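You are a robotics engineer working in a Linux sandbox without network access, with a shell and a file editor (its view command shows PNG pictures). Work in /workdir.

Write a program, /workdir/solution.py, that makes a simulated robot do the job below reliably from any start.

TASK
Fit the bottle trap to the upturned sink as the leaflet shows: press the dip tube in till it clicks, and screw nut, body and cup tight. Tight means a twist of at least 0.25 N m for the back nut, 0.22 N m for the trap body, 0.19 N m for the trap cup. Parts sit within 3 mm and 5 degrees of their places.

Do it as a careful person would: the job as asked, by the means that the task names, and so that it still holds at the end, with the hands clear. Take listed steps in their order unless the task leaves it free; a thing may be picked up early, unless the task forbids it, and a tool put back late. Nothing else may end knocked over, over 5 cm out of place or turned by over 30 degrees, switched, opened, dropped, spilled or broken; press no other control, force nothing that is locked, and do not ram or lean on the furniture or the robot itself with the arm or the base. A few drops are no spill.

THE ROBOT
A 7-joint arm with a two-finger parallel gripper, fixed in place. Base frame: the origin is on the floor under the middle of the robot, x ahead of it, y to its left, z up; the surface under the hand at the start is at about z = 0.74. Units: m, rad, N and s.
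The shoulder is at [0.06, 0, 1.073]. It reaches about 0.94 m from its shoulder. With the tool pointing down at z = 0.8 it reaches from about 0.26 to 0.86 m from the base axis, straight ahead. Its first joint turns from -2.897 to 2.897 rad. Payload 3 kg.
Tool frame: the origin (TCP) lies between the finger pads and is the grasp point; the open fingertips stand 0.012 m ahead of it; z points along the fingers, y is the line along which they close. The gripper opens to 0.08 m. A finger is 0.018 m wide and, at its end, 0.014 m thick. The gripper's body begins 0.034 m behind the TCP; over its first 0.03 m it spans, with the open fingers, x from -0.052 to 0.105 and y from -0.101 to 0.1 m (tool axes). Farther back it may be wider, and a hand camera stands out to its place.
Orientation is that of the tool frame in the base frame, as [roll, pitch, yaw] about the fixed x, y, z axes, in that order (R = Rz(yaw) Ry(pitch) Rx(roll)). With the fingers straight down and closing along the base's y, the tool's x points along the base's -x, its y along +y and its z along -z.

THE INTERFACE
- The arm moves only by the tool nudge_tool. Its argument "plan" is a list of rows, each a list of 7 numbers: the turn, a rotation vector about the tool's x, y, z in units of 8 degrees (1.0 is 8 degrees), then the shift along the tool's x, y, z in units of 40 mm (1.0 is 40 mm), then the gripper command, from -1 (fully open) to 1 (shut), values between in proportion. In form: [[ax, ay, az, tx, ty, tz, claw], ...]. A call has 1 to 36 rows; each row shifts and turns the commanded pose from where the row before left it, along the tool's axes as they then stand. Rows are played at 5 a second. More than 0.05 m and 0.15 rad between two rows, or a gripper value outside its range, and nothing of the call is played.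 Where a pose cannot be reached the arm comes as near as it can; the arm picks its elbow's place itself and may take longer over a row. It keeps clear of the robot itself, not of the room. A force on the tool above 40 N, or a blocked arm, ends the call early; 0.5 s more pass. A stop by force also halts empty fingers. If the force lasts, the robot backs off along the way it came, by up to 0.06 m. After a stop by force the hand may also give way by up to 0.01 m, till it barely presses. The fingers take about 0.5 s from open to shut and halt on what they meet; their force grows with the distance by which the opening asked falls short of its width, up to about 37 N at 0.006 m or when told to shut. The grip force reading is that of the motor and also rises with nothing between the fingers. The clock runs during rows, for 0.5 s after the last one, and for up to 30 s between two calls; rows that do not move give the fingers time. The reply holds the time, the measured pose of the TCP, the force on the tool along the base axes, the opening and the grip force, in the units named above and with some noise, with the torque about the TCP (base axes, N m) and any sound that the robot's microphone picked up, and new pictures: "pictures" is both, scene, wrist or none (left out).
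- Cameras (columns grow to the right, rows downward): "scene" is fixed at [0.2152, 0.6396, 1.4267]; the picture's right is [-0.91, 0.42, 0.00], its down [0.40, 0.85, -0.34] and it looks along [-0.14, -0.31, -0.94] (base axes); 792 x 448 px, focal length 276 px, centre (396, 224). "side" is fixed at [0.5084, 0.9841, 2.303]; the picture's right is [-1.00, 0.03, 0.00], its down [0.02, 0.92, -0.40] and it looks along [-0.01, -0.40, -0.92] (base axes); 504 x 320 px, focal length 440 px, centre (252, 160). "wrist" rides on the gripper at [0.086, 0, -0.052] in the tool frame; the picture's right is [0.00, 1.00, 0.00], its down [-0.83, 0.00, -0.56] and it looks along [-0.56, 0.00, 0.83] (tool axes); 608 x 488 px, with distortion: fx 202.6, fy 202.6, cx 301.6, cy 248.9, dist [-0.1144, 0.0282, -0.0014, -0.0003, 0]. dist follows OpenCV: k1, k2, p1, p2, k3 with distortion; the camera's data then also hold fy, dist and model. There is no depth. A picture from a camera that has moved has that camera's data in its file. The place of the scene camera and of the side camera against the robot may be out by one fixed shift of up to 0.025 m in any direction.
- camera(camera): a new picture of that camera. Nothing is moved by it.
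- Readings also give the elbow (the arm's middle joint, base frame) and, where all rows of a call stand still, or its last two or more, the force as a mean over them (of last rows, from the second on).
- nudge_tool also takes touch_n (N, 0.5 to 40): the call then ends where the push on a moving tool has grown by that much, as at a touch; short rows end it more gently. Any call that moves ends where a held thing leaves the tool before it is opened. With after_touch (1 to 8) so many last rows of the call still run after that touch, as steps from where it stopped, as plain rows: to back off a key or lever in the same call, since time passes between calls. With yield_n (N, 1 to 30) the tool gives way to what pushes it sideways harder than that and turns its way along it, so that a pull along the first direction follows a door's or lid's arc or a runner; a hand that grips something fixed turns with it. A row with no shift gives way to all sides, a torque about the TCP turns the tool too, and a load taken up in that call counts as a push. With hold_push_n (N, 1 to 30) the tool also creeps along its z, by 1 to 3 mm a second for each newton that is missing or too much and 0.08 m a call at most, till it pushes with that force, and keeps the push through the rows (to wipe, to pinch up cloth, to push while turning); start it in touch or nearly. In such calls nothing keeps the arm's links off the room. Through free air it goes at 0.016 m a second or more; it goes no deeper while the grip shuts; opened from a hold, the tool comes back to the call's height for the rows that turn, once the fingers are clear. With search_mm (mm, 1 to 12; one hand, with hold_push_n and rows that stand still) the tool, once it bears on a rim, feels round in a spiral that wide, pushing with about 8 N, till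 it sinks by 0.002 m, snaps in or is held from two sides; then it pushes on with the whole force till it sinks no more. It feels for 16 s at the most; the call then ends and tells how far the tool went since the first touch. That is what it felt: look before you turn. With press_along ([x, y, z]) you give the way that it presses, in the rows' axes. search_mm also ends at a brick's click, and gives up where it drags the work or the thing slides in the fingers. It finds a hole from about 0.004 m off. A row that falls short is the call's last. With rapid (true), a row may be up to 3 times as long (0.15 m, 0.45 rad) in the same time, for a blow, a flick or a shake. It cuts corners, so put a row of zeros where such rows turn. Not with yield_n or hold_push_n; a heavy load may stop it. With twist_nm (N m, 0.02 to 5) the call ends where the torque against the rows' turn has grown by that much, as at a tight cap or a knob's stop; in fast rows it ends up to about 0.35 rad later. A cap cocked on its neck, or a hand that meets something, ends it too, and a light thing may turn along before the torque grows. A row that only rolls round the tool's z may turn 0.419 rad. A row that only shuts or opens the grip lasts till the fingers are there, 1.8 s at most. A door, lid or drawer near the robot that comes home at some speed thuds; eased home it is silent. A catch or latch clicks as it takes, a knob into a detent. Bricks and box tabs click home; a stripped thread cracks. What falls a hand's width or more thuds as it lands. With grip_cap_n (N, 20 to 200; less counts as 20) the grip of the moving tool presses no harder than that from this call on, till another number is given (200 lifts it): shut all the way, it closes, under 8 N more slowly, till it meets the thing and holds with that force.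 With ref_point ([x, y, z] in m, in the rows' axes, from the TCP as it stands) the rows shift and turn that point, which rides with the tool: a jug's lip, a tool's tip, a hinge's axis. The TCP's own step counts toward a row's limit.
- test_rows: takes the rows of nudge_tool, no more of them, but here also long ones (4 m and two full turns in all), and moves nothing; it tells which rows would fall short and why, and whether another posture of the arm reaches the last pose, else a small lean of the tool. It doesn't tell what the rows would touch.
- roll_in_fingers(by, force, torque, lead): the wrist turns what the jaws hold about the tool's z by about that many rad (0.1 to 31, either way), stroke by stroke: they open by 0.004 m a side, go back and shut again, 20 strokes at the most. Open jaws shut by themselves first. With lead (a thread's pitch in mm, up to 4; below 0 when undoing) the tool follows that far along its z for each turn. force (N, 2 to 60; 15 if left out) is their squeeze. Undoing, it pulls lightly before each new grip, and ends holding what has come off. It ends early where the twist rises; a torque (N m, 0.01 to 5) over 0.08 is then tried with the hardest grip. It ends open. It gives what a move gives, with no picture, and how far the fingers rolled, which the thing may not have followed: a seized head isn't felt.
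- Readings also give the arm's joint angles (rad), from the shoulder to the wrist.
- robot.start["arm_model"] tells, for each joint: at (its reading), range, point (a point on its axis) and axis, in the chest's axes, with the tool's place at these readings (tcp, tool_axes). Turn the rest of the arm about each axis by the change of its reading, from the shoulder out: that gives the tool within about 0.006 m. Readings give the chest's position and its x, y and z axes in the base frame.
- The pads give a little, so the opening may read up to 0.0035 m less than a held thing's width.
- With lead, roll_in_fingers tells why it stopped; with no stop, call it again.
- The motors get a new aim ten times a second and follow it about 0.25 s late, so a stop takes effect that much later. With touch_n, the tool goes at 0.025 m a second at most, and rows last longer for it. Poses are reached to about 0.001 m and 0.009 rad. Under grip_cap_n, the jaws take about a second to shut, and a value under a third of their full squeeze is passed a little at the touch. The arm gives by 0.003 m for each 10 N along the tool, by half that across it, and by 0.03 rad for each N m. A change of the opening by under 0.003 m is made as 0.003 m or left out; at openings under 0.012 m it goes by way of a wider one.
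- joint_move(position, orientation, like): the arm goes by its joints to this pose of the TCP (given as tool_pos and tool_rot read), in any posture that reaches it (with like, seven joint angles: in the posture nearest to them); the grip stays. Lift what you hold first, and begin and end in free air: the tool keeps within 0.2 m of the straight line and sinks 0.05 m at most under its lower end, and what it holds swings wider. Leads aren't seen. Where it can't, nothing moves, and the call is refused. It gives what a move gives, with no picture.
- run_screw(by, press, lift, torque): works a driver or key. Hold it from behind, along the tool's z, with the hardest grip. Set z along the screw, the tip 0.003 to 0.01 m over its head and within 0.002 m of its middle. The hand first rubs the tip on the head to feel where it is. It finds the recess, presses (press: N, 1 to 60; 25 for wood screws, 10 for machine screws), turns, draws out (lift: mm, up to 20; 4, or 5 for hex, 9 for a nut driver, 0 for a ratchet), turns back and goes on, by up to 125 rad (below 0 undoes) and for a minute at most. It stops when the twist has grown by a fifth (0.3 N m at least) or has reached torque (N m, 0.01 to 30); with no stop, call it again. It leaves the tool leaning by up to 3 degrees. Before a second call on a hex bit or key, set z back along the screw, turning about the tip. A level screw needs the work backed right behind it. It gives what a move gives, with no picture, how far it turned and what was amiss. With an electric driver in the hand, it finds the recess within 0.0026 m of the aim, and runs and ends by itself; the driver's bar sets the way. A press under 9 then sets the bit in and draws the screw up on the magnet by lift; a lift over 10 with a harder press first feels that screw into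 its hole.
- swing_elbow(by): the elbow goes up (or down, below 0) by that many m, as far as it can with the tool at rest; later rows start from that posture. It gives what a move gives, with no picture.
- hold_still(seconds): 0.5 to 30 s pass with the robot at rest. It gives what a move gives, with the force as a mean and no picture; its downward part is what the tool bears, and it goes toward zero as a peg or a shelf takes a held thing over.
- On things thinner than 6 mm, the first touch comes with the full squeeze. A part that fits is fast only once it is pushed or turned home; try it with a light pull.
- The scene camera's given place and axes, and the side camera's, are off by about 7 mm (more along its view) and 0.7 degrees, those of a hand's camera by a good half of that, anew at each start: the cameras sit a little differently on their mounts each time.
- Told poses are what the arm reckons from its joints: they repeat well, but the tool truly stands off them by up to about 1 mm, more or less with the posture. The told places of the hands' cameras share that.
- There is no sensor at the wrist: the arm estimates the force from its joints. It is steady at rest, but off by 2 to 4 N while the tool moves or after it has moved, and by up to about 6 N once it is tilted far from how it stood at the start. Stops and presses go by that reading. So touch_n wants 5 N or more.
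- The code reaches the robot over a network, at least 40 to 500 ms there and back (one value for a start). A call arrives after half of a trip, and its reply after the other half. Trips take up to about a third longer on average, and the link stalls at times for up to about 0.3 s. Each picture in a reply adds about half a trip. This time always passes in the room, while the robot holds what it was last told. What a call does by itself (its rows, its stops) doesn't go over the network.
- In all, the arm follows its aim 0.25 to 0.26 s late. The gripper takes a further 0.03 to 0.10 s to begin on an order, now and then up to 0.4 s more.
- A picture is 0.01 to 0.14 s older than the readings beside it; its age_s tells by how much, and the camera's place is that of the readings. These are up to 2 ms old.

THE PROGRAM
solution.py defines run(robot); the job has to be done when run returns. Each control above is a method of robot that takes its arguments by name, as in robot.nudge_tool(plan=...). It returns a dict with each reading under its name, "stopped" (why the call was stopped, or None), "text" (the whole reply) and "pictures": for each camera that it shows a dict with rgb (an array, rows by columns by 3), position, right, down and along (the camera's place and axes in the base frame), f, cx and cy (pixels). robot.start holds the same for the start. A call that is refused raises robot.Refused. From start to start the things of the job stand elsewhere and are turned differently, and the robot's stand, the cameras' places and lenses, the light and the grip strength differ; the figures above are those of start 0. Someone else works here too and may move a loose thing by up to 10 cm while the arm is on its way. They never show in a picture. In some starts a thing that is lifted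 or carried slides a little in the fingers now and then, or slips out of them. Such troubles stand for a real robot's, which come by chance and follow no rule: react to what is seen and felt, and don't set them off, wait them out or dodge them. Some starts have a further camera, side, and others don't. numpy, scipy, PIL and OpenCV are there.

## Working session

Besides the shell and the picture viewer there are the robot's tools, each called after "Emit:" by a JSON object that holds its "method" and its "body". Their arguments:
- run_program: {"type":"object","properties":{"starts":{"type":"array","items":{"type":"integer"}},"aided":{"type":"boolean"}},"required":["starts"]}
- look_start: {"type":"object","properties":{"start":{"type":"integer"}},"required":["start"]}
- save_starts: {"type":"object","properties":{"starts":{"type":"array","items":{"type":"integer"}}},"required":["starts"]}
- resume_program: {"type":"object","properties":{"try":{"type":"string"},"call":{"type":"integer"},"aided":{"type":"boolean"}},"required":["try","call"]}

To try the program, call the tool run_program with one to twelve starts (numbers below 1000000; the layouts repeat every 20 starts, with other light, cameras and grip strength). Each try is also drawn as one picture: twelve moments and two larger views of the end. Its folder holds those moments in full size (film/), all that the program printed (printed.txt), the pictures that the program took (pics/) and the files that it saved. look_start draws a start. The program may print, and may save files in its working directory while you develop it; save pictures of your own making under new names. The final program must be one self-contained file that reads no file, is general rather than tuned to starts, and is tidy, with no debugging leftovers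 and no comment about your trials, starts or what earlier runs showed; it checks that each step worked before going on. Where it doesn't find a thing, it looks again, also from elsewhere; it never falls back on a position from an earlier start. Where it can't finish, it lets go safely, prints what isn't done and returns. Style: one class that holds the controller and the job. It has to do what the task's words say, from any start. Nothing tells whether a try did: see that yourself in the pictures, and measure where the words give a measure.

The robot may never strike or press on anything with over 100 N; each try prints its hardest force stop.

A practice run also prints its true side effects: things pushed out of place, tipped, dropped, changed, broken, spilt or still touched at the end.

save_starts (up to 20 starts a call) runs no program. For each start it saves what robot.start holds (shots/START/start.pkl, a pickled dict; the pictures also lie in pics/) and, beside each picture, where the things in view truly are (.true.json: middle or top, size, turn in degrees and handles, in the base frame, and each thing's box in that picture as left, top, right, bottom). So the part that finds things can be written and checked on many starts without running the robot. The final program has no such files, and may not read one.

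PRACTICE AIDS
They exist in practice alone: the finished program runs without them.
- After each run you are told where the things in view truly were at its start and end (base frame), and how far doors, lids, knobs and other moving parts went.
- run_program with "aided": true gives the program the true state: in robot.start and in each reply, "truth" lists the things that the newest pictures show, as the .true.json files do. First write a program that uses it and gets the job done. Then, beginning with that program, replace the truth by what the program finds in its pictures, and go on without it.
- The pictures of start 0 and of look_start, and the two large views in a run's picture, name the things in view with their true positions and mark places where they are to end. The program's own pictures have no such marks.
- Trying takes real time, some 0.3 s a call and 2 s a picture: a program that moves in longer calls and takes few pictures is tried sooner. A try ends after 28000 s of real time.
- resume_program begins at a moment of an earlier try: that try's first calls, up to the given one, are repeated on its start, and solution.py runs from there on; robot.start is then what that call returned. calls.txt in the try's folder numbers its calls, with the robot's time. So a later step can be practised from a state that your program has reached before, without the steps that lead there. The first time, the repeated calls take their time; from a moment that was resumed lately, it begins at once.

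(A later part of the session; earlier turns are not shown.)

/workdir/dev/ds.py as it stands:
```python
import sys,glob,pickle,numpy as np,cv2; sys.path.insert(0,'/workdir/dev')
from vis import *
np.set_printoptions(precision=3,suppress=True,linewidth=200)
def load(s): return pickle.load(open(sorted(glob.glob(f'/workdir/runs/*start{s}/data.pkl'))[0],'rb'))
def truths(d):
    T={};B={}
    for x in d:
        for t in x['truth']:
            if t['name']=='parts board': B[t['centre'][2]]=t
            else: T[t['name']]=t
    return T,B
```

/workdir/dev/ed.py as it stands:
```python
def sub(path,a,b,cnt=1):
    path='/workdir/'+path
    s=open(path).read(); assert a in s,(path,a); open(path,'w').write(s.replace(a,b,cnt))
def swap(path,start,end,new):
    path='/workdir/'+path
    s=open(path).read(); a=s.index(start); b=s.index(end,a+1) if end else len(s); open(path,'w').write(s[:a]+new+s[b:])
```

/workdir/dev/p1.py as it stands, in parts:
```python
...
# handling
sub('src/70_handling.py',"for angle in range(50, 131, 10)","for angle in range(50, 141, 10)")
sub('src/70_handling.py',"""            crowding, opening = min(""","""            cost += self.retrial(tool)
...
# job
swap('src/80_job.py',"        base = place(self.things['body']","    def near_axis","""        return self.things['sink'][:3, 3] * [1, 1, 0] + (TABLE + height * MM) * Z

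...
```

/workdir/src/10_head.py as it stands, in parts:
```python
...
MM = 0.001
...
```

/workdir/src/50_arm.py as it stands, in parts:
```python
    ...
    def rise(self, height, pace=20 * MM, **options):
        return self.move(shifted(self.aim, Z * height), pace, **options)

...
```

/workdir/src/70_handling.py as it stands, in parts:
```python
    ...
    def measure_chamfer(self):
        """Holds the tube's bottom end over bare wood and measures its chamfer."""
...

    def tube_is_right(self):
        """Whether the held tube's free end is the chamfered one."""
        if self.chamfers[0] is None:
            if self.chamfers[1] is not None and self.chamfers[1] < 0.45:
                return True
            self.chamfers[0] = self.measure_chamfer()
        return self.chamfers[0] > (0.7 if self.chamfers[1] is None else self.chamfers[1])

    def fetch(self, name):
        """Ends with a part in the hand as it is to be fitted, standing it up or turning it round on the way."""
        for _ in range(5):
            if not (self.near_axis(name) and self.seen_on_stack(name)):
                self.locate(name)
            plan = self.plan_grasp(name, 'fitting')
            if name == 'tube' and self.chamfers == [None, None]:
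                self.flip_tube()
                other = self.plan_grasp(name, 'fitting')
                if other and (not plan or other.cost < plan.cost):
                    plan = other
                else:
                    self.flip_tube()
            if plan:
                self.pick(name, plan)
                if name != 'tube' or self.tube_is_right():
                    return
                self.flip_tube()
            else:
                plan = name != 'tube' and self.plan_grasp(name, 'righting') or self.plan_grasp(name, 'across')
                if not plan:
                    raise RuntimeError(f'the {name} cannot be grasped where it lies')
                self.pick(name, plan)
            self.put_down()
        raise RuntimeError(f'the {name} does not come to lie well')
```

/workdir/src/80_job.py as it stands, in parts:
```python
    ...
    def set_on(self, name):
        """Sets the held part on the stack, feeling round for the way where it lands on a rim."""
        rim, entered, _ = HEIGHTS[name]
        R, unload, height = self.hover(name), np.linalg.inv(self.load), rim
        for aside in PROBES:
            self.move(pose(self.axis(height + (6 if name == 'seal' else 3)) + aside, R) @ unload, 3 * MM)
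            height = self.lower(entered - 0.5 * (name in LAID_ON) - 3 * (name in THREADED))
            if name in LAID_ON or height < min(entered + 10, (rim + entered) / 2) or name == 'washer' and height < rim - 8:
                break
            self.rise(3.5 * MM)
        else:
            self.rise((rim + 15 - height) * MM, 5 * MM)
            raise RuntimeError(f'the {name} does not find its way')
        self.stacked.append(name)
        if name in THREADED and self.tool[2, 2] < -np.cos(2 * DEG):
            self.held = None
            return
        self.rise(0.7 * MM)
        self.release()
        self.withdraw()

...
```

```bash
cd /workdir; cat src/30_pictures.py src/40_finding.py; cat dev/mk.sh dev/sum.sh; cat dev/harness.py
```

```text
    # ------------------------------------------------------------------ pictures

    def develop(self, picture):
        """A wrist picture as lightness and two tints (the grey palm being neutral), with the run of its edges."""
        level = picture['rgb'].astype(np.float32) + 12
        split = np.array([[1 / 3, 1, 0], [1 / 3, -1, -1], [1 / 3, 0, 1]], np.float32)
        tint, plain = np.log(level) @ split, level @ split
        smooth = np.dstack([cv2.GaussianBlur(plain[..., 0], (0, 0), 0.6), 1.5 * cv2.GaussianBlur(plain[..., 1:], (0, 0), 1.0)])
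        around = cv2.GaussianBlur(plain[..., 0], (0, 0), 10)[..., None]
        du, dv = (cv2.Scharr(smooth, -1, i, 1 - i) / 32 / around for i in (1, 0))
        power = (du * du + dv * dv).sum(-1)
        floor = max(6 * float(np.median(power)), 1e-4)
        grain = np.dstack([(du * du - dv * dv).sum(-1), 2 * (du * dv).sum(-1)]) / (power + floor)[..., None]
        palm = np.median(tint[-40:, 150:-150].reshape(-1, 3), 0)
        tint -= [np.median(tint[:-130, :, 0]), palm[1], palm[2]]
        return SimpleNamespace(tool=self.tool, opening=self.reading['opening'],
                               tint=cv2.GaussianBlur(tint, (0, 0), 0.9), warmth=level[..., 0] - level[..., 2],
                               slopes=np.dstack([du, dv]), floor=np.sqrt(floor),
                               grain=grain, haze=cv2.GaussianBlur(grain, (0, 0), 1.5),
                               lens={key: picture[key] for key in ('f', 'fy', 'cx', 'cy', 'dist')})

    def project(self, view, points):
        p = local(view.tool @ self.mount, points)
        depth = np.maximum(p[..., 2], 1e-3)
        x, y = np.clip(p[..., 0] / depth, -9, 9), np.clip(p[..., 1] / depth, -9, 9)
        k1, k2, p1, p2, k3 = view.lens['dist']
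        r2 = x * x + y * y
        gain = 1 + r2 * (k1 + r2 * (k2 + r2 * k3))
        return np.stack([view.lens['cx'] + view.lens['f'] * (x * gain + 2 * p1 * x * y + p2 * (r2 + 2 * x * x)),
                         view.lens['cy'] + view.lens['fy'] * (y * gain + p1 * (r2 + 2 * y * y) + 2 * p2 * x * y)], -1)

    def in_sight(self, view, points):
        """Which points lie within the picture and are not behind the palm or a finger."""
        uv = self.project(view, points)
        seen = (uv > 6).all(-1) & (uv < np.array(view.tint.shape[1::-1]) - 7).all(-1)
        p, eye = local(view.tool, points), self.mount[:3, 3]
        for x in (11 * MM, 0, -11 * MM):
            share = (eye[0] - x) / np.maximum(eye[0] - p[..., 0], 1e-6)
            hit = eye + (p - eye) * share[..., None]
            out, z = np.abs(hit[..., 1]) - view.opening / 2, hit[..., 2]
            finger = (z < 14 * MM) & (out > -1.5 * MM) & (out < np.interp(z, (-0.018, 0), (0.028, 0.016)))
            seen &= ~((share < 1) & (finger | (z < -26 * MM)))
        return seen

    def gap(self, points, names, within=np.inf, floor=TABLE):
        """The distance of points from the table and from the named things, exact up to `within`."""
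        gap = points[..., 2] - floor
        for name in names:
            shape, p = self.shapes[name], local(self.things[name], points)
            near = np.linalg.norm(p - shape.centre, axis=-1) < shape.radius + within
            if near.any():
                gap[near] = np.minimum(gap[near], shape.distance(p[near]))
        return gap

    def others(self, *names):
        return [name for name in self.things if name not in names]

    def unhidden(self, view, points, hiders, margin=0):
        """Which points are not behind the named things, nor within a margin of them."""
        if not hiders:
            return np.ones(len(points), bool)
        sight = unit((view.tool @ self.mount)[:3, 3] - points)
        rays = points[:, None] + sight[:, None] * np.arange(2, 100, 3)[:, None] * MM
        return self.gap(rays, hiders, margin, -1).min(1) > margin

    def contour(self, view, name, T, hiders=()):
        """The visible outline and creases of a thing at pose T.

        Returns points, tangents, whether each is outline, and how many there would be with nothing in the way.
        """
        shape, eye = self.shapes[name], (view.tool @ self.mount)[:3, 3]
        edges = shape.edges
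        sight = unit(local(T, eye) - edges[:, 0])
        first, second = (edges[:, 2] * sight).sum(1), (edges[:, 3] * sight).sum(1)
        outline = first * second < 0
        keep = outline | ((first > 0) & (second > 0) & ((edges[:, 2] * edges[:, 3]).sum(1) < 0.6))
        edges, sight, outline = edges[keep], sight[keep], outline[keep]
        reach = np.linspace(0.05, 1, 28) ** 1.7 * min(2 * shape.radius, 0.12)
        rays = (edges[:, 0] + 0.3 * MM * (edges[:, 2] + edges[:, 3]))[:, None] + sight[:, None] * reach[:, None]
        points = place(T, edges[:, 0])
        clear = shape.distance(rays).min(1) > -0.1 * MM
        margin = 3 * MM * (name == 'sink' or name in self.done)
        keep = clear & self.in_sight(view, points) & self.unhidden(view, points, hiders, margin)
        return points[keep], edges[keep, 1] @ T[:3, :3].T, outline[keep], clear.sum()

    def trace(self, view, points, tangents):
        """Where contour points fall in a picture, and the contour's normals there."""
        uv = self.project(view, points)
        along = unit(self.project(view, points + 0.1 * MM * tangents) - uv)
        return uv, along[..., ::-1] * [1, -1]

    def agreement(self, grain, uv, normals):
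        """From -1 to 1 for each contour point: how well an edge of the picture runs along it."""
        value = sample(grain, uv)
        return (value[..., 0] * (normals[..., 0] ** 2 - normals[..., 1] ** 2)
                + value[..., 1] * 2 * normals[..., 0] * normals[..., 1])

    def score(self, name, T, views, hiders=(), showing=0.75):
        """The mean agreement of a thing's contour with the pictures, less where under a given share of it shows."""
        total = seen = whole = 0
        for view in views:
            points, tangents, _, count = self.contour(view, name, T, hiders)
            seen, whole = seen + len(points), whole + count
            if len(points):
                total += self.agreement(view.grain, *self.trace(view, points, tangents)).sum()
        return total / max(seen, showing * whole, 30)

    def edge_offsets(self, view, points, tangents, spread):
        """Seeks the picture's edge across each contour point.

        Returns the way (px per m) in which the point moves across its contour, the edge's offset (px) and a weight.
        """
        uv, normals = self.trace(view, points, tangents)
        across = unit(np.cross(points - (view.tool @ self.mount)[:3, 3], tangents))
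        gain = ((self.project(view, points + 0.1 * MM * across) - uv) * normals).sum(1) / (0.1 * MM)
        steps = np.arange(-np.ceil(4 * spread) - 1, np.ceil(4 * spread) + 2) / 2
        line = uv[:, None] + normals[:, None] * steps[:, None]
        du, dv = sample(view.slopes[..., :3], line), sample(view.slopes[..., 3:], line)
        nu, nv = normals[:, 0, None, None], normals[:, 1, None, None]
        slope = np.linalg.norm(du * nu + dv * nv, axis=-1)
        clean = np.maximum(slope ** 2 - ((du * nv - dv * nu) ** 2).sum(-1), 0)
        left, mid, right = slope[:, :-2], slope[:, 1:-1], slope[:, 2:]
        strength = clean[:, 1:-1] / (mid ** 2 + 2 * view.floor ** 2) * ((mid >= left) & (mid > right))
        rows, best = np.arange(len(uv)), np.argmax(strength * np.sqrt(mid) * np.exp(-0.5 * (steps[1:-1] / spread) ** 2), 1)
        left, mid, right = left[rows, best], mid[rows, best], right[rows, best]
        offset = steps[1:-1][best] + np.clip(0.25 * (right - left) / (2 * mid - left - right + 1e-9), -0.25, 0.25)
        return across * gain[:, None], offset, strength[rows, best]

    def fit(self, name, T, views, leeway, hiders=(), spreads=(4, 3, 2, 1.5, 1, 1), calibrate=False):
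        """Draws a thing's pose onto the pictures' edges. leeway: how far it may shift and turn along x, y, z."""
        start, centre = T, self.shapes[name].centre
        prior = 1 / np.r_[leeway, [5 * MM] * 3, [0.4 * DEG] * 3][:12 if calibrate else 6]
        for spread in spreads:
            pivot, rows, offsets, weights = place(T, centre), [], [], []
            for view in views:
                points, tangents, outline, _ = self.contour(view, name, T, hiders)
                if len(points):
                    way, offset, weight = self.edge_offsets(view, points, tangents, spread)
                    eye = view.tool @ self.mount
                    rows.append(np.hstack([way, np.cross(points - pivot, way), -way @ eye[:3, :3],
                                           -np.cross(points - eye[:3, 3], way) @ eye[:3, :3]])[:, :len(prior)])
                    offsets.append(offset)
                    weights.append(weight * np.where(outline, 1, 0.6))
            if not rows:
                break
            rows, offsets, weights = np.concatenate(rows), np.concatenate(offsets), np.concatenate(weights)
            drift = np.linalg.inv(self.told_mount) @ self.mount
            moved = np.r_[pivot - place(start, centre), turn_of(T[:3, :3] @ start[:3, :3].T),
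                          drift[:3, 3], turn_of(drift[:3, :3])][:len(prior)]
            step = np.zeros(len(prior))
            for scale in (1.5, 1, 0.7, 0.5, 0.5):
                w = weights / (1 + ((offsets - rows @ step) / (scale * spread)) ** 2) ** 2
                step = np.linalg.solve((rows.T * w) @ rows + np.diag(prior ** 2), (rows.T * w) @ offsets - prior ** 2 * moved)
            R = turn(step[3:6]) @ T[:3, :3]
            T = pose(pivot + step[:3] - R @ centre, R)
            if calibrate:
                self.mount = self.mount @ pose(step[6:9], turn(step[9:]))
        return T


    # ------------------------------------------------------------------ finding things

    def chart(self, views, centre, half, height):
        """The pictures' tints laid onto a level plane around a centre, known things left out."""
        line = np.arange(-half, half, 3 * MM)
        cells = np.stack(np.broadcast_arrays(centre[0] + line, centre[1] + line[:, None], height), -1)
        total, count = np.zeros(cells.shape, np.float32), np.zeros(cells.shape[:2], np.float32)
        for view in views:
            free = np.ones(view.tint.shape[:2], np.float32)
            for name in self.others(*BOARDS):
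                skin = place(self.things[name], self.shapes[name].skin[::3])
                skin = skin[local(view.tool @ self.mount, skin)[:, 2] > 0.02]
                if len(skin):
                    outline = np.clip(self.project(view, skin), -300, 900).astype(np.int32)
                    cv2.fillConvexPoly(free, cv2.convexHull(outline), 0)
            uv = self.project(view, cells)
            weight = sample(free, uv) * self.in_sight(view, cells)
            weight /= (np.linalg.norm(cells - (view.tool @ self.mount)[:3, 3], axis=-1) / 0.3) ** 6
            total += sample(view.tint, uv) * weight[..., None]
            count += weight
        return cells, total / np.maximum(count, 1e-9)[..., None], count > 1e-9

    @staticmethod
    def likeness(name, tint):
        usual, spread, _ = LOOKS[name]
        return np.exp(-0.5 * (((tint - usual) / spread) ** 2).sum(-1))

    def patches(self, name, views, centre, half):
        """Places that have the colour of a thing, the likeliest first."""
        height = TABLE + 134 * MM if name == 'sink' else BOARD + min(self.shapes[name].centre[2], 20 * MM)
        cells, tint, seen = self.chart(views, centre, half, height)
        grey = np.clip(tint[..., 0] * 60 + 128, 0, 255).astype(np.uint8)
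        tint[..., 0] -= (cv2.medianBlur(grey, 51) - 128.0) / 60 * (name != 'sink')
        like, size = self.likeness(name, tint) * seen, LOOKS[name][2] / 3
        like = ndimage.gaussian_filter(like, 0.8 * size) - 0.7 * ndimage.gaussian_filter(like, 2.2 * size)
        peaks = (like == ndimage.maximum_filter(like, 15)) & (like > 0.02)
        return cells[peaks][np.argsort(-like[peaks])]

    @staticmethod
    def attitudes(name):
        """The ways in which a part may be turned at rest, in groups."""
        def spun(R, count, span=2 * np.pi):
            return [turn(Z * span * k / count) @ R for k in range(count)]

        def leaning(ways, *angles):
            return [turn(heading(k * np.pi / 6) * angle * DEG) @ R for angle in angles for k in range(12) for R in ways]

        upright, flipped, lying = np.eye(3), turn(np.pi * X), turn(np.pi / 2 * X)
        if name == 'nut':
            level = [spun(R, 3, np.pi / 3) for R in (upright, flipped)]
            return [ways + leaning(ways, 20) for ways in level] + [leaning(level[0][::2], 50, 75, 102, 130)]
        if name == 'gasket':
            return [[R] + leaning([R], 22) for R in (upright, flipped)] + [leaning([upright], 50, 75, 105, 130)]
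        if name == 'body':
            return [spun(lying, 30) + spun(lying.T, 30), spun(upright, 18) + spun(flipped, 12)]
        if name == 'tube':
            return [spun(lying, 24, np.pi) + [upright], leaning([upright], 78, 60)]
        if name == 'cup':
            return [[R] + leaning([R], 12) for R in (upright, flipped)] + [spun(lying, 18)]
        return [[upright] + leaning([upright], 15), leaning([upright], 35, 55, 75)]

    def resting(self, name, R, spot):
        """The pose of a thing that is turned by R and has been let down onto the table, a board or the sink at a spot."""
        shape = self.shapes[name]
        T = pose(spot * [1, 1, 0] - R @ shape.centre * [1, 1, 0], R)
        skin = place(T, shape.skin[::3])
        support = np.full(len(skin), TABLE)
        for board in BOARDS:
            support[(np.abs(local(self.things[board], skin)[:, :2]) < (0.128, 0.143)).all(1)] = BOARD
        if np.linalg.norm((spot - self.axis())[:2]) < 0.1:
            radii, heights = np.array(OUTLINES['sink'][10:2:-1]).T * MM
            support = TABLE + np.interp(np.linalg.norm((skin - self.axis())[:, :2], axis=1), radii, heights)
        return shifted(T, Z * (support - skin[:, 2]).max())

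    def sweep(self, name, views, guesses, shifts, hiders=()):
        """Tries each guessed pose at all shifts and returns them at their best places, the best first."""
        found = []
        for T in guesses:
            total = np.zeros(len(shifts))
            for view in views:
                points, tangents, _, count = self.contour(view, name, T, hiders)
                some = np.linspace(0, len(points) - 1, min(len(points), 70)).astype(int)
                if len(points) > max(0.12 * count, 10):
                    _, normals = self.trace(view, points[some], tangents[some])
                    total += self.agreement(view.haze, self.project(view, points[some] + shifts[:, None]), normals).mean(1)
            found.append((total.max(), shifted(T, shifts[total.argmax()])))
        return [T for _, T in sorted(found, key=lambda item: -item[0])]

    def colour_share(self, name, T, views, hiders=()):
        """How much of a part's visible skin has the part's tint."""
        shape, shares = self.shapes[name], [0.0]
        skin = shape.skin[::max(len(shape.skin) // 300, 1)]
        for view in views:
            sight = unit(local(T, (view.tool @ self.mount)[:3, 3]) - skin)
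            rays = skin[:, None] + sight[:, None] * np.geomspace(1.5 * MM, 2 * shape.radius, 16)[:, None]
            points = place(T, skin[shape.distance(rays).min(1) > 0.5 * MM])
            points = points[self.in_sight(view, points) & self.unhidden(view, points, hiders)]
            if len(points) > 10:
                off = (sample(view.tint, self.project(view, points)) - LOOKS[name][0]) / LOOKS[name][1]
                shares.append(np.mean(np.linalg.norm(off * [0.5, 1, 1], axis=1) < 2))
        return max(shares)

    def merit(self, name, T, views, showing=0.75):
        """How well a part at pose T explains the pictures, by edges and colour, and fits among the other things."""
        others = self.others(name, self.held)
        sunk = -self.gap(place(T, self.shapes[name].skin[::5]), others, 0).min()
        unusual = name not in ('body', 'tube') and T[2, 2] < 0.7
        return (self.score(name, T, views, others, showing) * min(self.colour_share(name, T, views, others) / 0.6, 1)
                * np.interp(sunk, (4 * MM, 12 * MM), (1, 0.3)) * (0.9 if unusual else 1))

    def match(self, name, views, spot, half):
        """The best pose of a loose part near a spot, with its merit."""
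        guesses = [self.things[name]] if name in self.things else []
        for group in self.attitudes(name):
            guesses += self.sweep(name, views, [self.resting(name, R, spot) for R in group], level_grid(half, 3 * MM))[:3]
        poses = [self.fit(name, T, views, [6 * MM] * 3 + [0.2] * 3, self.others(name, *BOARDS)) for T in guesses]
        return max(((self.merit(name, T, views), T) for T in poses), key=lambda item: item[0])

    def candidates(self, name, views, centre, half):
        """Poses that a loose part may have anywhere in a region, with their merits, the best first."""
        long, found = name in ('body', 'tube'), []
        spots = [(spot, 36 if long else 18) for spot in self.patches(name, views, centre, half)[:12 if long else 5]]
        on_sink = [self.axis() + 62 * MM * heading(k * np.pi / 4) for k in range(8 * (not long))]
        for spot, reach in spots + [(spot, 24) for spot in on_sink if np.linalg.norm((spot - centre)[:2]) < half]:
            found.append(self.match(name, views, spot, reach * MM))
            if found[-1][0] > SURE[name] + 0.22:
                break
        return sorted(found, key=lambda item: -item[0])

    def seek(self, name, views, centre, half):
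        return next(iter(self.candidates(name, views, centre, half)), (0, None))

    def spot_sink(self, view):
        """The sink's best pose in one picture of the table, found by its dark bore, with its score."""
        best = (0, None)
        for spot in self.patches('sink', [view], view.tool[:3, 3], 0.6)[:8]:
            T = self.sweep('sink', [view], [pose([*spot[:2], TABLE])], level_grid(15 * MM, 3 * MM))[0]
            T = self.fit('sink', T, [view], SLIDING)
            best = max(best, (self.score('sink', T, [view]), T), key=lambda item: item[0])
        return best

    def spot_furniture(self, views):
        """Finds the boards on both sides of the sink and the leaflet behind it."""
        sink = self.things['sink'][:3, 3]
        row = bearing(sink) - np.pi / 2
        for name, sides in (('ring board', (np.pi, 0)), ('peg board', (0, np.pi)), ('leaflet', (np.pi / 2,))):
            guesses = [pose(sink + 0.33 * heading(row + side), turn(Z * (row + yaw)))
                       for side in sides for yaw in np.arange(-36, 37, 4) * DEG]
            poses = [self.fit(name, T, views, SWIVELLING, ['sink'])
                     for T in self.sweep(name, views, guesses, level_grid(0.16, 8 * MM))[:6]]
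            poses = [T for T in poses if all(np.linalg.norm((T - other)[:3, 3]) > 0.2 for other in self.things.values())]
            self.things[name] = max(poses, key=lambda T: self.score(name, T, views, ['sink']))
# mk.sh [resume-state|-] [stop-after]
cd /workdir; cat src/*.py dev/harness.py > solution.py
[ -n "$1" ] && [ "$1" != - ] && sed -i "s#^RESUME = None#RESUME = '$(realpath $1)'#" solution.py
[ -n "$2" ] && sed -i "s#^STOP_AFTER = None#STOP_AFTER = '$2'#" solution.py
python -c "import solution" && rm -f log.txt
# sum.sh run-folders : only the unusual lines
for r in "$@"; do echo "=== $r"; grep -E 'REFUSED|leant|blocked|Traceback|chamfer view|locate_sink|> comb|> put_down|< tighten = F|resists|confirm_loose = False|< press = F|thud|crack|< (pick|hover|set_on|screw|put_down|measure_chamfer|press|comb) = RAISED' $r/log.txt | cut -c1-170; echo lowers: $(grep '< lower' $r/log.txt | awk '{printf "%s ", $5}' | tr ' ' '\n' | uniq -c | awk '{printf "%s x%s, ", $2, $1}'); done


# ---------------------------------------------------------------- development harness
import pickle, time, traceback, os, sys
np.set_printoptions(precision=1, suppress=True, linewidth=220)
RESUME = None
STOP_AFTER = None
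NAMES={'sink':'upturned steel sink','seal':'rubber seal','washer':'plastic washer','nut':'back nut','gasket':'stepped gasket','body':'trap body','tube':'dip tube','cup':'trap cup','leaflet':'leaflet'}
LOG = open('log.txt', 'w', buffering=1)
class Done(BaseException): pass
class Spy(TrapFitter):
    ncall = 0; depth = 0; truth = {}; nimg = 0; last_views = (); npic = 0
    def log(self, *a): print(f'[{self.ncall} {self.reading["clock"]:.0f}s]', '  ' * self.depth, *a, file=LOG)
    def call(self, control, aim, **k):
        try:
            return super().call(control, aim, **k)
        except self.robot.Refused as e:
            self.log('REFUSED', control, e); raise
        finally:
            self.ncall += 1; r = self.reading
            if r.get('truth') and k.get('pictures'): self.truth = {t['name']: t for t in r['truth']}
            opts = {a: b for a, b in k.items() if a not in ('plan', 'position', 'orientation', 'like')}
            extra = [l for l in r['text'].split('\n') if l.split(':')[0] not in ('clock','tool_pos','tool_rot','wrist_force','ft_torque','opening','grip_force','joint angles','elbow','chest position','chest axes','mean force','stops so far',"joints allow a turn about the tool's z of")]
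            self.log('.', control[:5], len(k.get('plan', '')), opts or '', 'p', np.array(r['tool_pos']) * 1000, 'e', (self.tool - self.aim)[:3, 3] * 1000, 'F', np.array(r['wrist_force']), 'tz %.2f' % r['ft_torque'][2], 'op %.1f' % (r['opening'] * 1000), 'j7 %.2f' % r['joint angles'][6], ' | '.join(extra)[:260] if not k.get('pictures') else (r['stopped'] or ''), r.get('heard') or '')
    def develop(self, picture):
        v = super().develop(picture); v.rgb = picture['rgb']; self.npic += 1; v.n = self.npic; self.last_views = (list(self.last_views) + [v])[-3:]
        pickle.dump(dict(call=self.ncall, pic={k: x for k, x in picture.items() if k != 'rgb'}, reading={k: x for k, x in self.reading.items() if k != 'pictures'},
                         state={k: x for k, x in vars(self).items() if k in ('things', 'load', 'held', 'mount', 'told_mount', 'stacked', 'done')}), open(f'm{v.n:03d}.pkl', 'wb'))
        cv2.imwrite(f'v{v.n:03d}.jpg', v.rgb[::-1, ::-1, ::-1], [cv2.IMWRITE_JPEG_QUALITY, 85])
        return v
    def err(self, name):
        t = self.truth.get(NAMES[name])
        if name not in self.things: return 'unknown'
        s = f'{name} at {self.centre(name) * 1000} tilt {tilt_of(self.things[name]) / DEG:.1f}'
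        return s + (f' err {(self.centre(name) - t["centre"]) * 1000} true tilt {t.get("tilt")}' if t else '')
    def draw(self, tag, name, views, shape=None):
        ims = []
        if name not in self.things: return
        for v in views:
            T = self.things[name]; c = np.round(self.project(v, self.centre(name))); half, scale = 110, 2
            im = cv2.getRectSubPix(v.rgb[:, :, ::-1].copy(), (2 * half + 1, 2 * half + 1), (float(c[0]), float(c[1])))
            im = (255 * (cv2.resize(im, None, fx=scale, fy=scale, interpolation=cv2.INTER_CUBIC) / 255.) ** 0.75).astype('uint8')
            for n, sh, col in ((name, shape or name, (0, 255, 0)), ('sink', 'sink', (255, 0, 255))):
                p, t, o, _ = self.contour(v, sh, self.things[n], self.others(n, 'leaflet', *BOARDS))
                for q in (self.project(v, p) - c + half + 0.5) * scale - 0.5: cv2.circle(im, (int(q[0] * 16), int(q[1] * 16)), 12, col, -1, cv2.LINE_AA, 4)
            im = im[::-1, ::-1].copy(); cv2.putText(im, f'{self.ncall} {tag} {name} v{v.n}', (4, 16), 0, 0.55, (0, 255, 255), 1); ims.append(im)
        for im in ims:
            self.nimg += 1; cv2.imwrite(f'o{self.nimg:03d}_{tag}_{name}.jpg', im, [cv2.IMWRITE_JPEG_QUALITY, 90])
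    def save(self, tag):
        keep = {k: v for k, v in vars(self).items() if k not in ('robot', 'shapes', 'reading', 'last_views') and not callable(v)}
        pickle.dump(keep, open(f's_{tag}_{self.ncall}.pkl', 'wb'))
def brief(x):
    if isinstance(x, np.ndarray): return str(x[:3, 3] * 1000) if x.shape == (4, 4) else str(x * 1000) if x.shape == (3,) else 'arr'
    if isinstance(x, SimpleNamespace): return f'plan(cost {x.cost:.1f} slant {np.arccos(np.clip(-x.grasp[2,2],-1,1))/DEG:.0f} h {x.grasp[2,3]*1000:.0f} op {x.opening*1000:.0f} skew {x.skew/DEG:.0f})' if hasattr(x, 'cost') else 'view'
    if isinstance(x, (list, tuple)): return '[' + ','.join(brief(y) for y in x[:4]) + ']'
    return f'{x:.3f}' if isinstance(x, float) else str(x)
def spy(method, after=None, quiet=False):
    inner = getattr(TrapFitter, method)
    def outer(self, *a, **k):
        if method == 'install': self.save(a[0])
        if not quiet: self.log('>', method, *map(brief, a))
        self.depth += 1; t0 = time.time(); r = None
        try:
            r = inner(self, *a, **k); return r
        except Exception as e:
            r = 'RAISED ' + repr(e)
            if not isinstance(e, (RuntimeError, self.robot.Refused)): self.log(traceback.format_exc())
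            raise
        finally:
            self.depth -= 1
            try: note = after(self, *a) if after else ''
            except Exception as e: note = repr(e)
            self.log('<', method, *(map(brief, a[:1]) if quiet else ()), '=', brief(r), note or '', '(%.0fs)' % (time.time() - t0))
            if method == 'install' and a[0] == STOP_AFTER: raise Done
    setattr(Spy, method, outer)
def a_survey(f):
    return '\n   '.join([''] + [f.err(n) for n in ('sink',) + PARTS] + [f'mount {(f.mount - f.told_mount)[:3, 3] * 1000}'])
def a_loose(f, name, *a): f.draw('loose', name, f.last_views[-2:]); return f.err(name)
def a_stack(f, name): f.draw('stack', name, f.last_views[-2:]); return f.err(name) + ' ' + f.err('sink')
def a_load(f, view, *a):
    n = f.held; f.draw('load', n, [view], f'held {n}' if f'held {n}' in f.shapes else n)
    return f'{f.err(n)} load {f.load[:3, 3] * 1000} axis {f.load[:3, 2] * 100}'
for m in ('install', 'fetch', 'locate', 'locate_sink', 'pick', 'put_down', 'hover', 'set_on', 'comb', 'press', 'screw', 'regrip', 'tighten', 'let_go', 'measure_chamfer', 'resists_pull', 'inspect', 'stand_over'):
    if hasattr(TrapFitter, m): spy(m)
spy('survey', a_survey); spy('confirm_loose', a_loose); spy('seen_on_stack', a_stack); spy('check_load', a_load, True)
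spy('track_stack', lambda f, v: f.err('sink') + ' axis %s' % (f.axis() * 1000), True)
for m in ('plan_grasp', 'lower', 'chamfer', 'match', 'plan_rest'): spy(m, None, True)
def restore(robot, path):
    f = Spy.__new__(Spy); vars(f).update(pickle.load(open(path, 'rb'))); f.robot, f.reading, f.shapes = robot, robot.start, build_shapes()
    f.depth = 0; f.aim = f.tool; vars(f).setdefault('tried', [])
    return f
def run(robot):
    t0 = time.time()
    if RESUME:
        f = restore(robot, RESUME); f.survey = lambda: None; inner = f.install
        f.install = lambda name: None if name in f.done else inner(name)
    else:
        f = Spy(robot)
    try: f.run()
    except Done: pass
    print('calls', f.ncall, 'pics', f.npic, 'clock', f.reading['clock'], 'real %.0f' % (time.time() - t0))
```

```bash
cd /workdir; ls runs | tail -12; grep -E 'check_load tube|chamfer|< hover|< set_on|< pick' runs/042_*26*/log.txt | tail -40 | cut -c1-230
```

```text
038_start8
038_start9
039_start13
040_start2
040_start4
041_start0
041_start2
042_start21
042_start23
042_start25
042_start26
043_start0
[45 88s]      < hover = arr  (10s)
[50 95s]    < set_on = None  (16s)
[66 124s]      < pick = None  (11s)
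[71 130s]      < hover = arr  (10s)
[77 144s]    < set_on = None  (24s)
[94 175s]      < pick = None  (10s)
[99 183s]      < hover = arr  (10s)
[104 194s]    < set_on = None  (21s)
[175 351s]      < pick = None  (10s)
[180 360s]      < hover = arr  (9s)
[185 366s]    < set_on = None  (15s)
[218 424s]      < pick = RAISED RuntimeError('stopped in row 4: the held thing left the tool; the commanded pose is now the measured one')  (8s)
[233 450s]      < pick = None  (11s)
[256 488s]      < pick = None  (10s)
[261 499s]      < hover = arr  (12s)
[263 504s]    < set_on = None  (18s)
[340 669s]      < pick = None  (10s)
[340 669s]      > measure_chamfer
[348 682s]        < chamfer view = 1.767  (0s)
[348 682s]      < measure_chamfer = 1.767  (15s)
[354 692s]      < hover = arr  (12s)
[443 809s]    < set_on = RAISED RuntimeError('the tube does not find its way')  (156s)
[468 851s]      < pick = None  (11s)
[474 862s]      < hover = arr  (15s)
[563 975s]    < set_on = RAISED RuntimeError('the tube does not find its way')  (166s)
[588 1020s]      < pick = None  (11s)
[593 1033s]      < hover = arr  (16s)
[682 1148s]    < set_on = RAISED RuntimeError('the tube does not find its way')  (174s)
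[709 1188s]      < pick = None  (11s)
[710 1191s]      < hover = RAISED RuntimeError('stopped in row 9: the held thing left the tool; the commanded pose is now the measured one')  (4s)
[710 1191s]    < set_on = RAISED RuntimeError('stopped in row 9: the held thing left the tool; the commanded pose is now the measured one')  (4s)
[733 1229s]      < pick = None  (11s)
[733 1229s]      > measure_chamfer
[735 1234s]        < chamfer view = 0.741  (0s)
[735 1234s]      < measure_chamfer = 0.741  (8s)
[740 1242s]      < hover = arr  (12s)
[764 1283s]    < set_on = None  (70s)
[793 1332s]      < pick = None  (11s)
[799 1345s]      < hover = arr  (17s)
[807 1357s]    < set_on = None  (33s)
```

```bash
cd /workdir; cat dev/t22.py; cat dev/off.py; cat dev/ed.py
```

```text
exec(open('/workdir/dev/off.py').read())
import os
part=sys.argv[1]; errs=[]
for run in sys.argv[2:]:
    run=os.path.basename(run); base=None
    for m in sorted(glob.glob(f'/workdir/runs/{run}/m???.pkl')):
        st=pickle.load(open(m,'rb'))['state']
        if not st['held'] or part not in ('all',st['held']): base=None; continue
        n=int(m[-7:-4]); f,v=replay(run,n)
        if base is not None and st['held']==held and np.abs((f.load-base)[:3,3]).max()<0.03: f.load=base
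        held=st['held']; before=f.load; f.opening=GRIPS[held][1]*MM
        if held=='gasket': f.span=0.04
        try: f.check_load(v); r='ok'
        except RuntimeError as e: r=str(e)
        hv=SimpleNamespace(**{**vars(v),'tool':np.eye(4)}); sh='held gasket' if held=='gasket' else held
        t=v.truth.get(NAMES[held]); base=f.load
        if not t: continue
        T=v.tool@f.load; e=tilt_of(T)/DEG-t['tilt']
        if held in ('tube','seal','washer'): e=min(e,tilt_of(T)/DEG-180+t['tilt'],key=abs)
        ec=(place(T,f.shapes[held].centre)-t['centre'])*1000; errs.append((e,np.linalg.norm(ec)))
        if abs(e)>1.6 or np.linalg.norm(ec)>2.6 or r!='ok' or tilt_of(np.linalg.inv(before)@f.load)>2.5*DEG:
            print(run,n,held,r,'score %.2f'%(f.score(sh,f.load,[hv],showing=0.4) if sh in f.shapes else 0),'col %.2f'%f.colour_share(held,f.load,[hv]),'d',(f.load-before)[:3,3]*1000,'dtilt %.1f'%(tilt_of(np.linalg.inv(before)@f.load)/DEG),'ERR %.1f'%e,ec)
errs=np.array(errs); print(len(errs),'rms',np.sqrt((errs**2).mean(0)))
import sys,glob,pickle,time; sys.path.insert(0,'/workdir/dev')
from ds import load,truths,grid
exec(''.join(open(f).read() for f in sorted(glob.glob('/workdir/src/[1-8]*.py'))))
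np.set_printoptions(precision=2,suppress=True,linewidth=200)
NAMES={'sink':'upturned steel sink','seal':'rubber seal','washer':'plastic washer','nut':'back nut','gasket':'stepped gasket','body':'trap body','tube':'dip tube','cup':'trap cup','leaflet':'leaflet'}
_sh=build_shapes(); build_shapes=lambda:_sh
def camera_pose(p): return pose(p['position'],axes(p['along'],np.array(p['right'])))
def setup(s):
    d=load(s); st=pickle.load(open(f'/workdir/shots/{s%20}/start.pkl','rb'))
    f=TrapFitter(SimpleNamespace(start=st))
    Ms=[np.linalg.inv(pose(x['p'],x['R']))@camera_pose(x['pic']) for x in d]
    f.told_mount=pose(np.median([m[:3,3] for m in Ms],0),turn(np.median([turn_of(m[:3,:3]) for m in Ms],0))); f.mount=f.told_mount.copy()
    V={}
    for x in d:
        v=f.develop(x['pic']); v.tool=pose(x['p'],x['R']); v.rgb=x['pic']['rgb']; v.truth={t['name']:t for t in x['truth']}; V.setdefault(x['tag'],[]).append(v)
    return f,V,d
def overlay(f,v,name,T,half=60,scale=3,hiders=(),gamma=0.75,draw=True):
    c=f.project(v,place(T,f.shapes[name].centre)); c=np.round(c)
    im=cv2.getRectSubPix(v.rgb[:,:,::-1].copy(),(2*half+1,2*half+1),(float(c[0]),float(c[1])))
    im=(255*(cv2.resize(im,None,fx=scale,fy=scale,interpolation=cv2.INTER_CUBIC)/255.)**gamma).astype('uint8')
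    p,t,o,_=f.contour(v,name,T,hiders)
    for q,oo in zip((f.project(v,p)-c+half+0.5)*scale-0.5,o):
        if draw: cv2.circle(im,(int(q[0]*16),int(q[1]*16)),14,(0,255,0) if oo else (0,255,255),-1,cv2.LINE_AA,4)
    return im[::-1,::-1].copy()
def replay(run,n):
    """The controller's state and view at picture n of a run."""
    d=glob.glob(f'/workdir/runs/{run:03d}_*')[0] if isinstance(run,int) else '/workdir/runs/'+run
    m=pickle.load(open(f'{d}/m{n:03d}.pkl','rb')); s=int(d.split('start')[-1])
    f=TrapFitter(SimpleNamespace(start=pickle.load(open(f'/workdir/shots/{s%20}/start.pkl','rb'))))
    vars(f).update(m['state']); f.reading=m['reading']; f.opening=0 if f.held else f.reading['opening']; f.span=GRIPS[f.held][0]*MM if f.held else None
    rgb=cv2.imread(f'{d}/v{n:03d}.jpg')[::-1,::-1,::-1].copy()
    ps=sorted(glob.glob(f'{d}/pics/*_wrist.png'),key=lambda p:int(p.split('/')[-1].split('_')[0])); first=int(sorted(glob.glob(f'{d}/m???.pkl'))[0][-7:-4])
    for p in ps[n-first:n-first+2]:
        exact=cv2.imread(p)[:,:,::-1].copy()
        if np.abs(exact.astype(int)-rgb).mean()<3.5: rgb=exact; break
    else: print('jpeg only',n)
    v=f.develop({**m['pic'],'rgb':rgb}); v.rgb=rgb; v.n=n; v.call=m['call']
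    v.truth={t['name']:t for t in m['reading'].get('truth',[])}
    return f,v
def full(f,v,items,scale=2,gamma=0.75):
    im=(255*(cv2.resize(v.rgb[:,:,::-1].copy(),None,fx=scale,fy=scale,interpolation=cv2.INTER_CUBIC)/255.)**gamma).astype('uint8')
    for name,T,col in items:
        p,t,o,_=f.contour(v,name,T,f.others(name,'leaflet',*BOARDS))
        for q in (f.project(v,p)+0.5)*scale-0.5: cv2.circle(im,(int(q[0]*16),int(q[1]*16)),14,col,-1,cv2.LINE_AA,4)
    return im[::-1,::-1].copy()
def crop(f,v,point,items,half=70,scale=5,gamma=0.75):
    c=np.round(f.project(v,point))
    im=cv2.getRectSubPix(v.rgb[:,:,::-1].copy(),(2*half+1,2*half+1),(float(c[0]),float(c[1])))
    im=(255*(cv2.resize(im,None,fx=scale,fy=scale,interpolation=cv2.INTER_CUBIC)/255.)**gamma).astype('uint8')
    for name,T,col in items:
        p,t,o,_=f.contour(v,name,T,f.others(name,'leaflet',*BOARDS))
        for q in (f.project(v,p)-c+half+0.5)*scale-0.5: cv2.circle(im,(int(q[0]*16),int(q[1]*16)),20,col,-1,cv2.LINE_AA,4)
    return im[::-1,::-1].copy()
def sub(path,a,b,cnt=1):
    path='/workdir/'+path
    s=open(path).read(); assert a in s,(path,a); open(path,'w').write(s.replace(a,b,cnt))
def swap(path,start,end,new):
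    path='/workdir/'+path
    s=open(path).read(); a=s.index(start); b=s.index(end,a+1) if end else len(s); open(path,'w').write(s[:a]+new+s[b:])
```

```bash
cd /workdir; grep -E 'check_load' runs/042_*26*/log.txt | grep tube | cut -c1-230; python dev/t22.py all runs/041_* runs/042_* 2>&1 | cut -c1-200 | tail -30
```

```text
[340 669s]        < check_load view = None tube at [890.1 262.1 799. ] tilt 94.5 err [ 0.1  1.1 -4. ] true tilt 90 load [79.5 -1.3 50.3] axis [-92.4   2.5 -38.1] (0s)
[348 682s]        < check_load view = None tube at [891.3  72.7 864.4] tilt 72.6 err [-0.7 -0.3 -2.6] true tilt 114 load [78.5 -1.  50.3] axis [-92.5   1.9 -38.1] (0s)
[352 690s]        < check_load view = None tube at [ 494.3  425.3 1035.4] tilt 10.2 err [-0.7  0.3 -0.6] true tilt 171 load [74.7 -0.4 58.7] axis [-84.2   0.6 -53.9] (0s)
[354 692s]        < check_load view = None tube at [ 494.9  424.7 1015.2] tilt 0.2 err [-1.1  0.7 -0.8] true tilt 179 load [74.8 -0.4 58.7] axis [-84.2   0.5 -53.9] (0s)
[447 818s]        < check_load view = None tube at [288.7 570.5 792.9] tilt 90.1 err [-1.3 -0.5  0.9] true tilt 94 load [72.1 -0.3 58.7] axis [-84.2   0.4 -53.9] (0s)
[468 851s]        < check_load view = None tube at [290.7 571.3 803.7] tilt 90.0 err [-0.3  0.3  0.7] true tilt 90 load [78.  -0.2 46.4] axis [-89.1   0.3 -45.4] (0s)
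[472 859s]        < check_load view = None tube at [ 495.   425.2 1035.8] tilt 0.3 err [ 1.  -0.8 -0.2] true tilt 180 load [77.9 -0.3 46.4] axis [-89.1   0.5 -45.4] (0s)
[474 862s]        < check_load view = None tube at [ 494.7  424.4 1014.6] tilt 0.1 err [ 0.7 -0.6 -0.4] true tilt 180 load [77.9 -0.2 46.4] axis [-89.1   0.3 -45.4] (0s)
[567 987s]        < check_load view = None tube at [289.8 572.5 795.2] tilt 90.1 err [-0.2 -0.5  1.2] true tilt 90 load [79.7  0.  46.4] axis [-89.1  -0.2 -45.4] (0s)
[588 1020s]        < check_load view = None tube at [290.6 571.4 803.8] tilt 89.9 err [-0.4 -0.6  0.8] true tilt 90 load [78.7  0.1 46.8] axis [-89.1  -0.2 -45.4] (0s)
[591 1031s]        < check_load view = None tube at [ 494.5  425.5 1036.3] tilt 0.2 err [ 0.5 -0.5  0.3] true tilt 180 load [78.6  0.3 46.8] axis [-89.1  -0.6 -45.4] (0s)
[593 1033s]        < check_load view = None tube at [ 494.3  425.1 1014.9] tilt 0.3 err [ 0.3 -0.9 -0.1] true tilt 180 load [78.6  0.4 46.8] axis [-89.1  -0.6 -45.4] (0s)
[688 1156s]        < check_load view = None tube at [290.3 570.9 794.5] tilt 90.1 err [ 0.3 -0.1  0.5] true tilt 90 load [78.7  0.  46.8] axis [-89.1  -0.  -45.4] (0s)
[709 1188s]        < check_load view = None tube at [290.7 570.1 803.9] tilt 90.2 err [-0.3 -0.9 -0.1] true tilt 90 load [79.  -1.  46.6] axis [-89.1   2.  -45.4] (0s)
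[733 1229s]        < check_load view = None tube at [281.5 393.  792.9] tilt 89.9 err [-0.5 -0.   0.9] true tilt 90 load [78.5 -0.1 45.9] axis [-89.1   0.2 -45.4] (0s)
[735 1234s]        < check_load view = None tube at [287.9 399.9 867.4] tilt 69.0 err [-1.1 -1.1  1.4] true tilt 69 load [78.5 -0.1 46. ] axis [-89.1   0.3 -45.4] (0s)
[738 1240s]        < check_load view = None tube at [ 494.4  424.9 1036.3] tilt 0.2 err [ 0.4 -1.1  0.3] true tilt 1 load [78.5 -0.3 46. ] axis [-89.1   0.5 -45.4] (0s)
[740 1242s]        < check_load view = None tube at [ 494.6  425.  1014.8] tilt 0.2 err [ 1.6 -0.   0.8] true tilt 1 load [78.6 -0.4 46. ] axis [-89.1   0.6 -45.4] (0s)
041_start2 49 gasket ok score 0.79 col 0.70 d [-0.48 -0.02 -0.01] dtilt 0.0 ERR -1.8 [-0.19  0.57 -0.89]
041_start2 50 gasket ok score 0.70 col 0.74 d [-0.03 -0.02 -0.  ] dtilt 0.0 ERR -2.0 [ 0.52  1.07 -0.18]
041_start2 51 gasket ok score 0.72 col 0.77 d [-0.14 -0.02  0.  ] dtilt 0.0 ERR -2.0 [0.61 1.38 0.32]
041_start2 80 tube ok score 0.44 col 0.92 d [-1.82  0.71 -0.  ] dtilt 0.8 ERR -4.0 [ 1.35 -1.1   1.53]
042_start26 43 gasket ok score 0.79 col 0.61 d [-0.83  0.01 -0.02] dtilt 0.0 ERR -1.9 [ 0.8  -0.23 -0.07]
042_start26 44 gasket ok score 0.72 col 0.61 d [ 0.2  -0.01 -0.  ] dtilt 0.0 ERR -1.9 [ 0.1  -0.03 -0.57]
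042_start26 45 gasket ok score 0.75 col 0.58 d [-0.16  0.01 -0.  ] dtilt 0.0 ERR -1.9 [0.02 0.38 0.03]
042_start26 57 body ok score 0.74 col 0.30 d [ 1.75 -0.06  0.03] dtilt 0.1 ERR -0.2 [-1.28 -2.96  0.21]
042_start26 58 body ok score 0.61 col 0.70 d [0.47 0.48 0.02] dtilt 0.5 ERR -0.5 [-0.53  0.07  3.08]
042_start26 71 tube ok score 0.70 col 0.92 d [-1.04  0.3   0.  ] dtilt 0.4 ERR 2.0 [-0.14 -0.15  2.07]
042_start26 72 tube ok score 0.85 col 0.94 d [-1.76  0.23  3.88] dtilt 0.3 ERR -4.4 [ 0.13 -0.2   0.85]
042_start26 73 tube ok score 0.83 col 0.96 d [0.13 0.03 0.  ] dtilt 0.1 ERR 4.4 [-0.54  0.37  0.77]
042_start26 74 tube ok score 0.58 col 1.00 d [-4.33  0.37  6.09] dtilt 5.1 ERR -3.4 [-1.17 -0.58 -0.1 ]
167 rms [0.83 1.11]
```

```bash
cd /workdir; python - <<'E'
import sys; sys.path.insert(0,'dev')
from ed import *
swap('src/70_handling.py','    def tube_is_right(self):','    def fetch(self','''    def tube_is_right(self):
        """Whether the held tube's free end is the chamfered one; in doubt, the two ends are compared."""
        if self.chamfers[0] is None:
            self.chamfers[0] = self.measure_chamfer()
        return self.chamfers[0] > (0.85 if self.chamfers[1] is None else self.chamfers[1])

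''')
sub('src/80_job.py','''            self.rise((rim + 15 - height) * MM, 5 * MM)
''','''            if name == 'tube':
                self.chamfers[0] = min(self.chamfers[0], 1) - 0.6
            self.rise((rim + 15 - height) * MM, 5 * MM)
''')
E
sh dev/mk.sh
```

```text
(no output)
```

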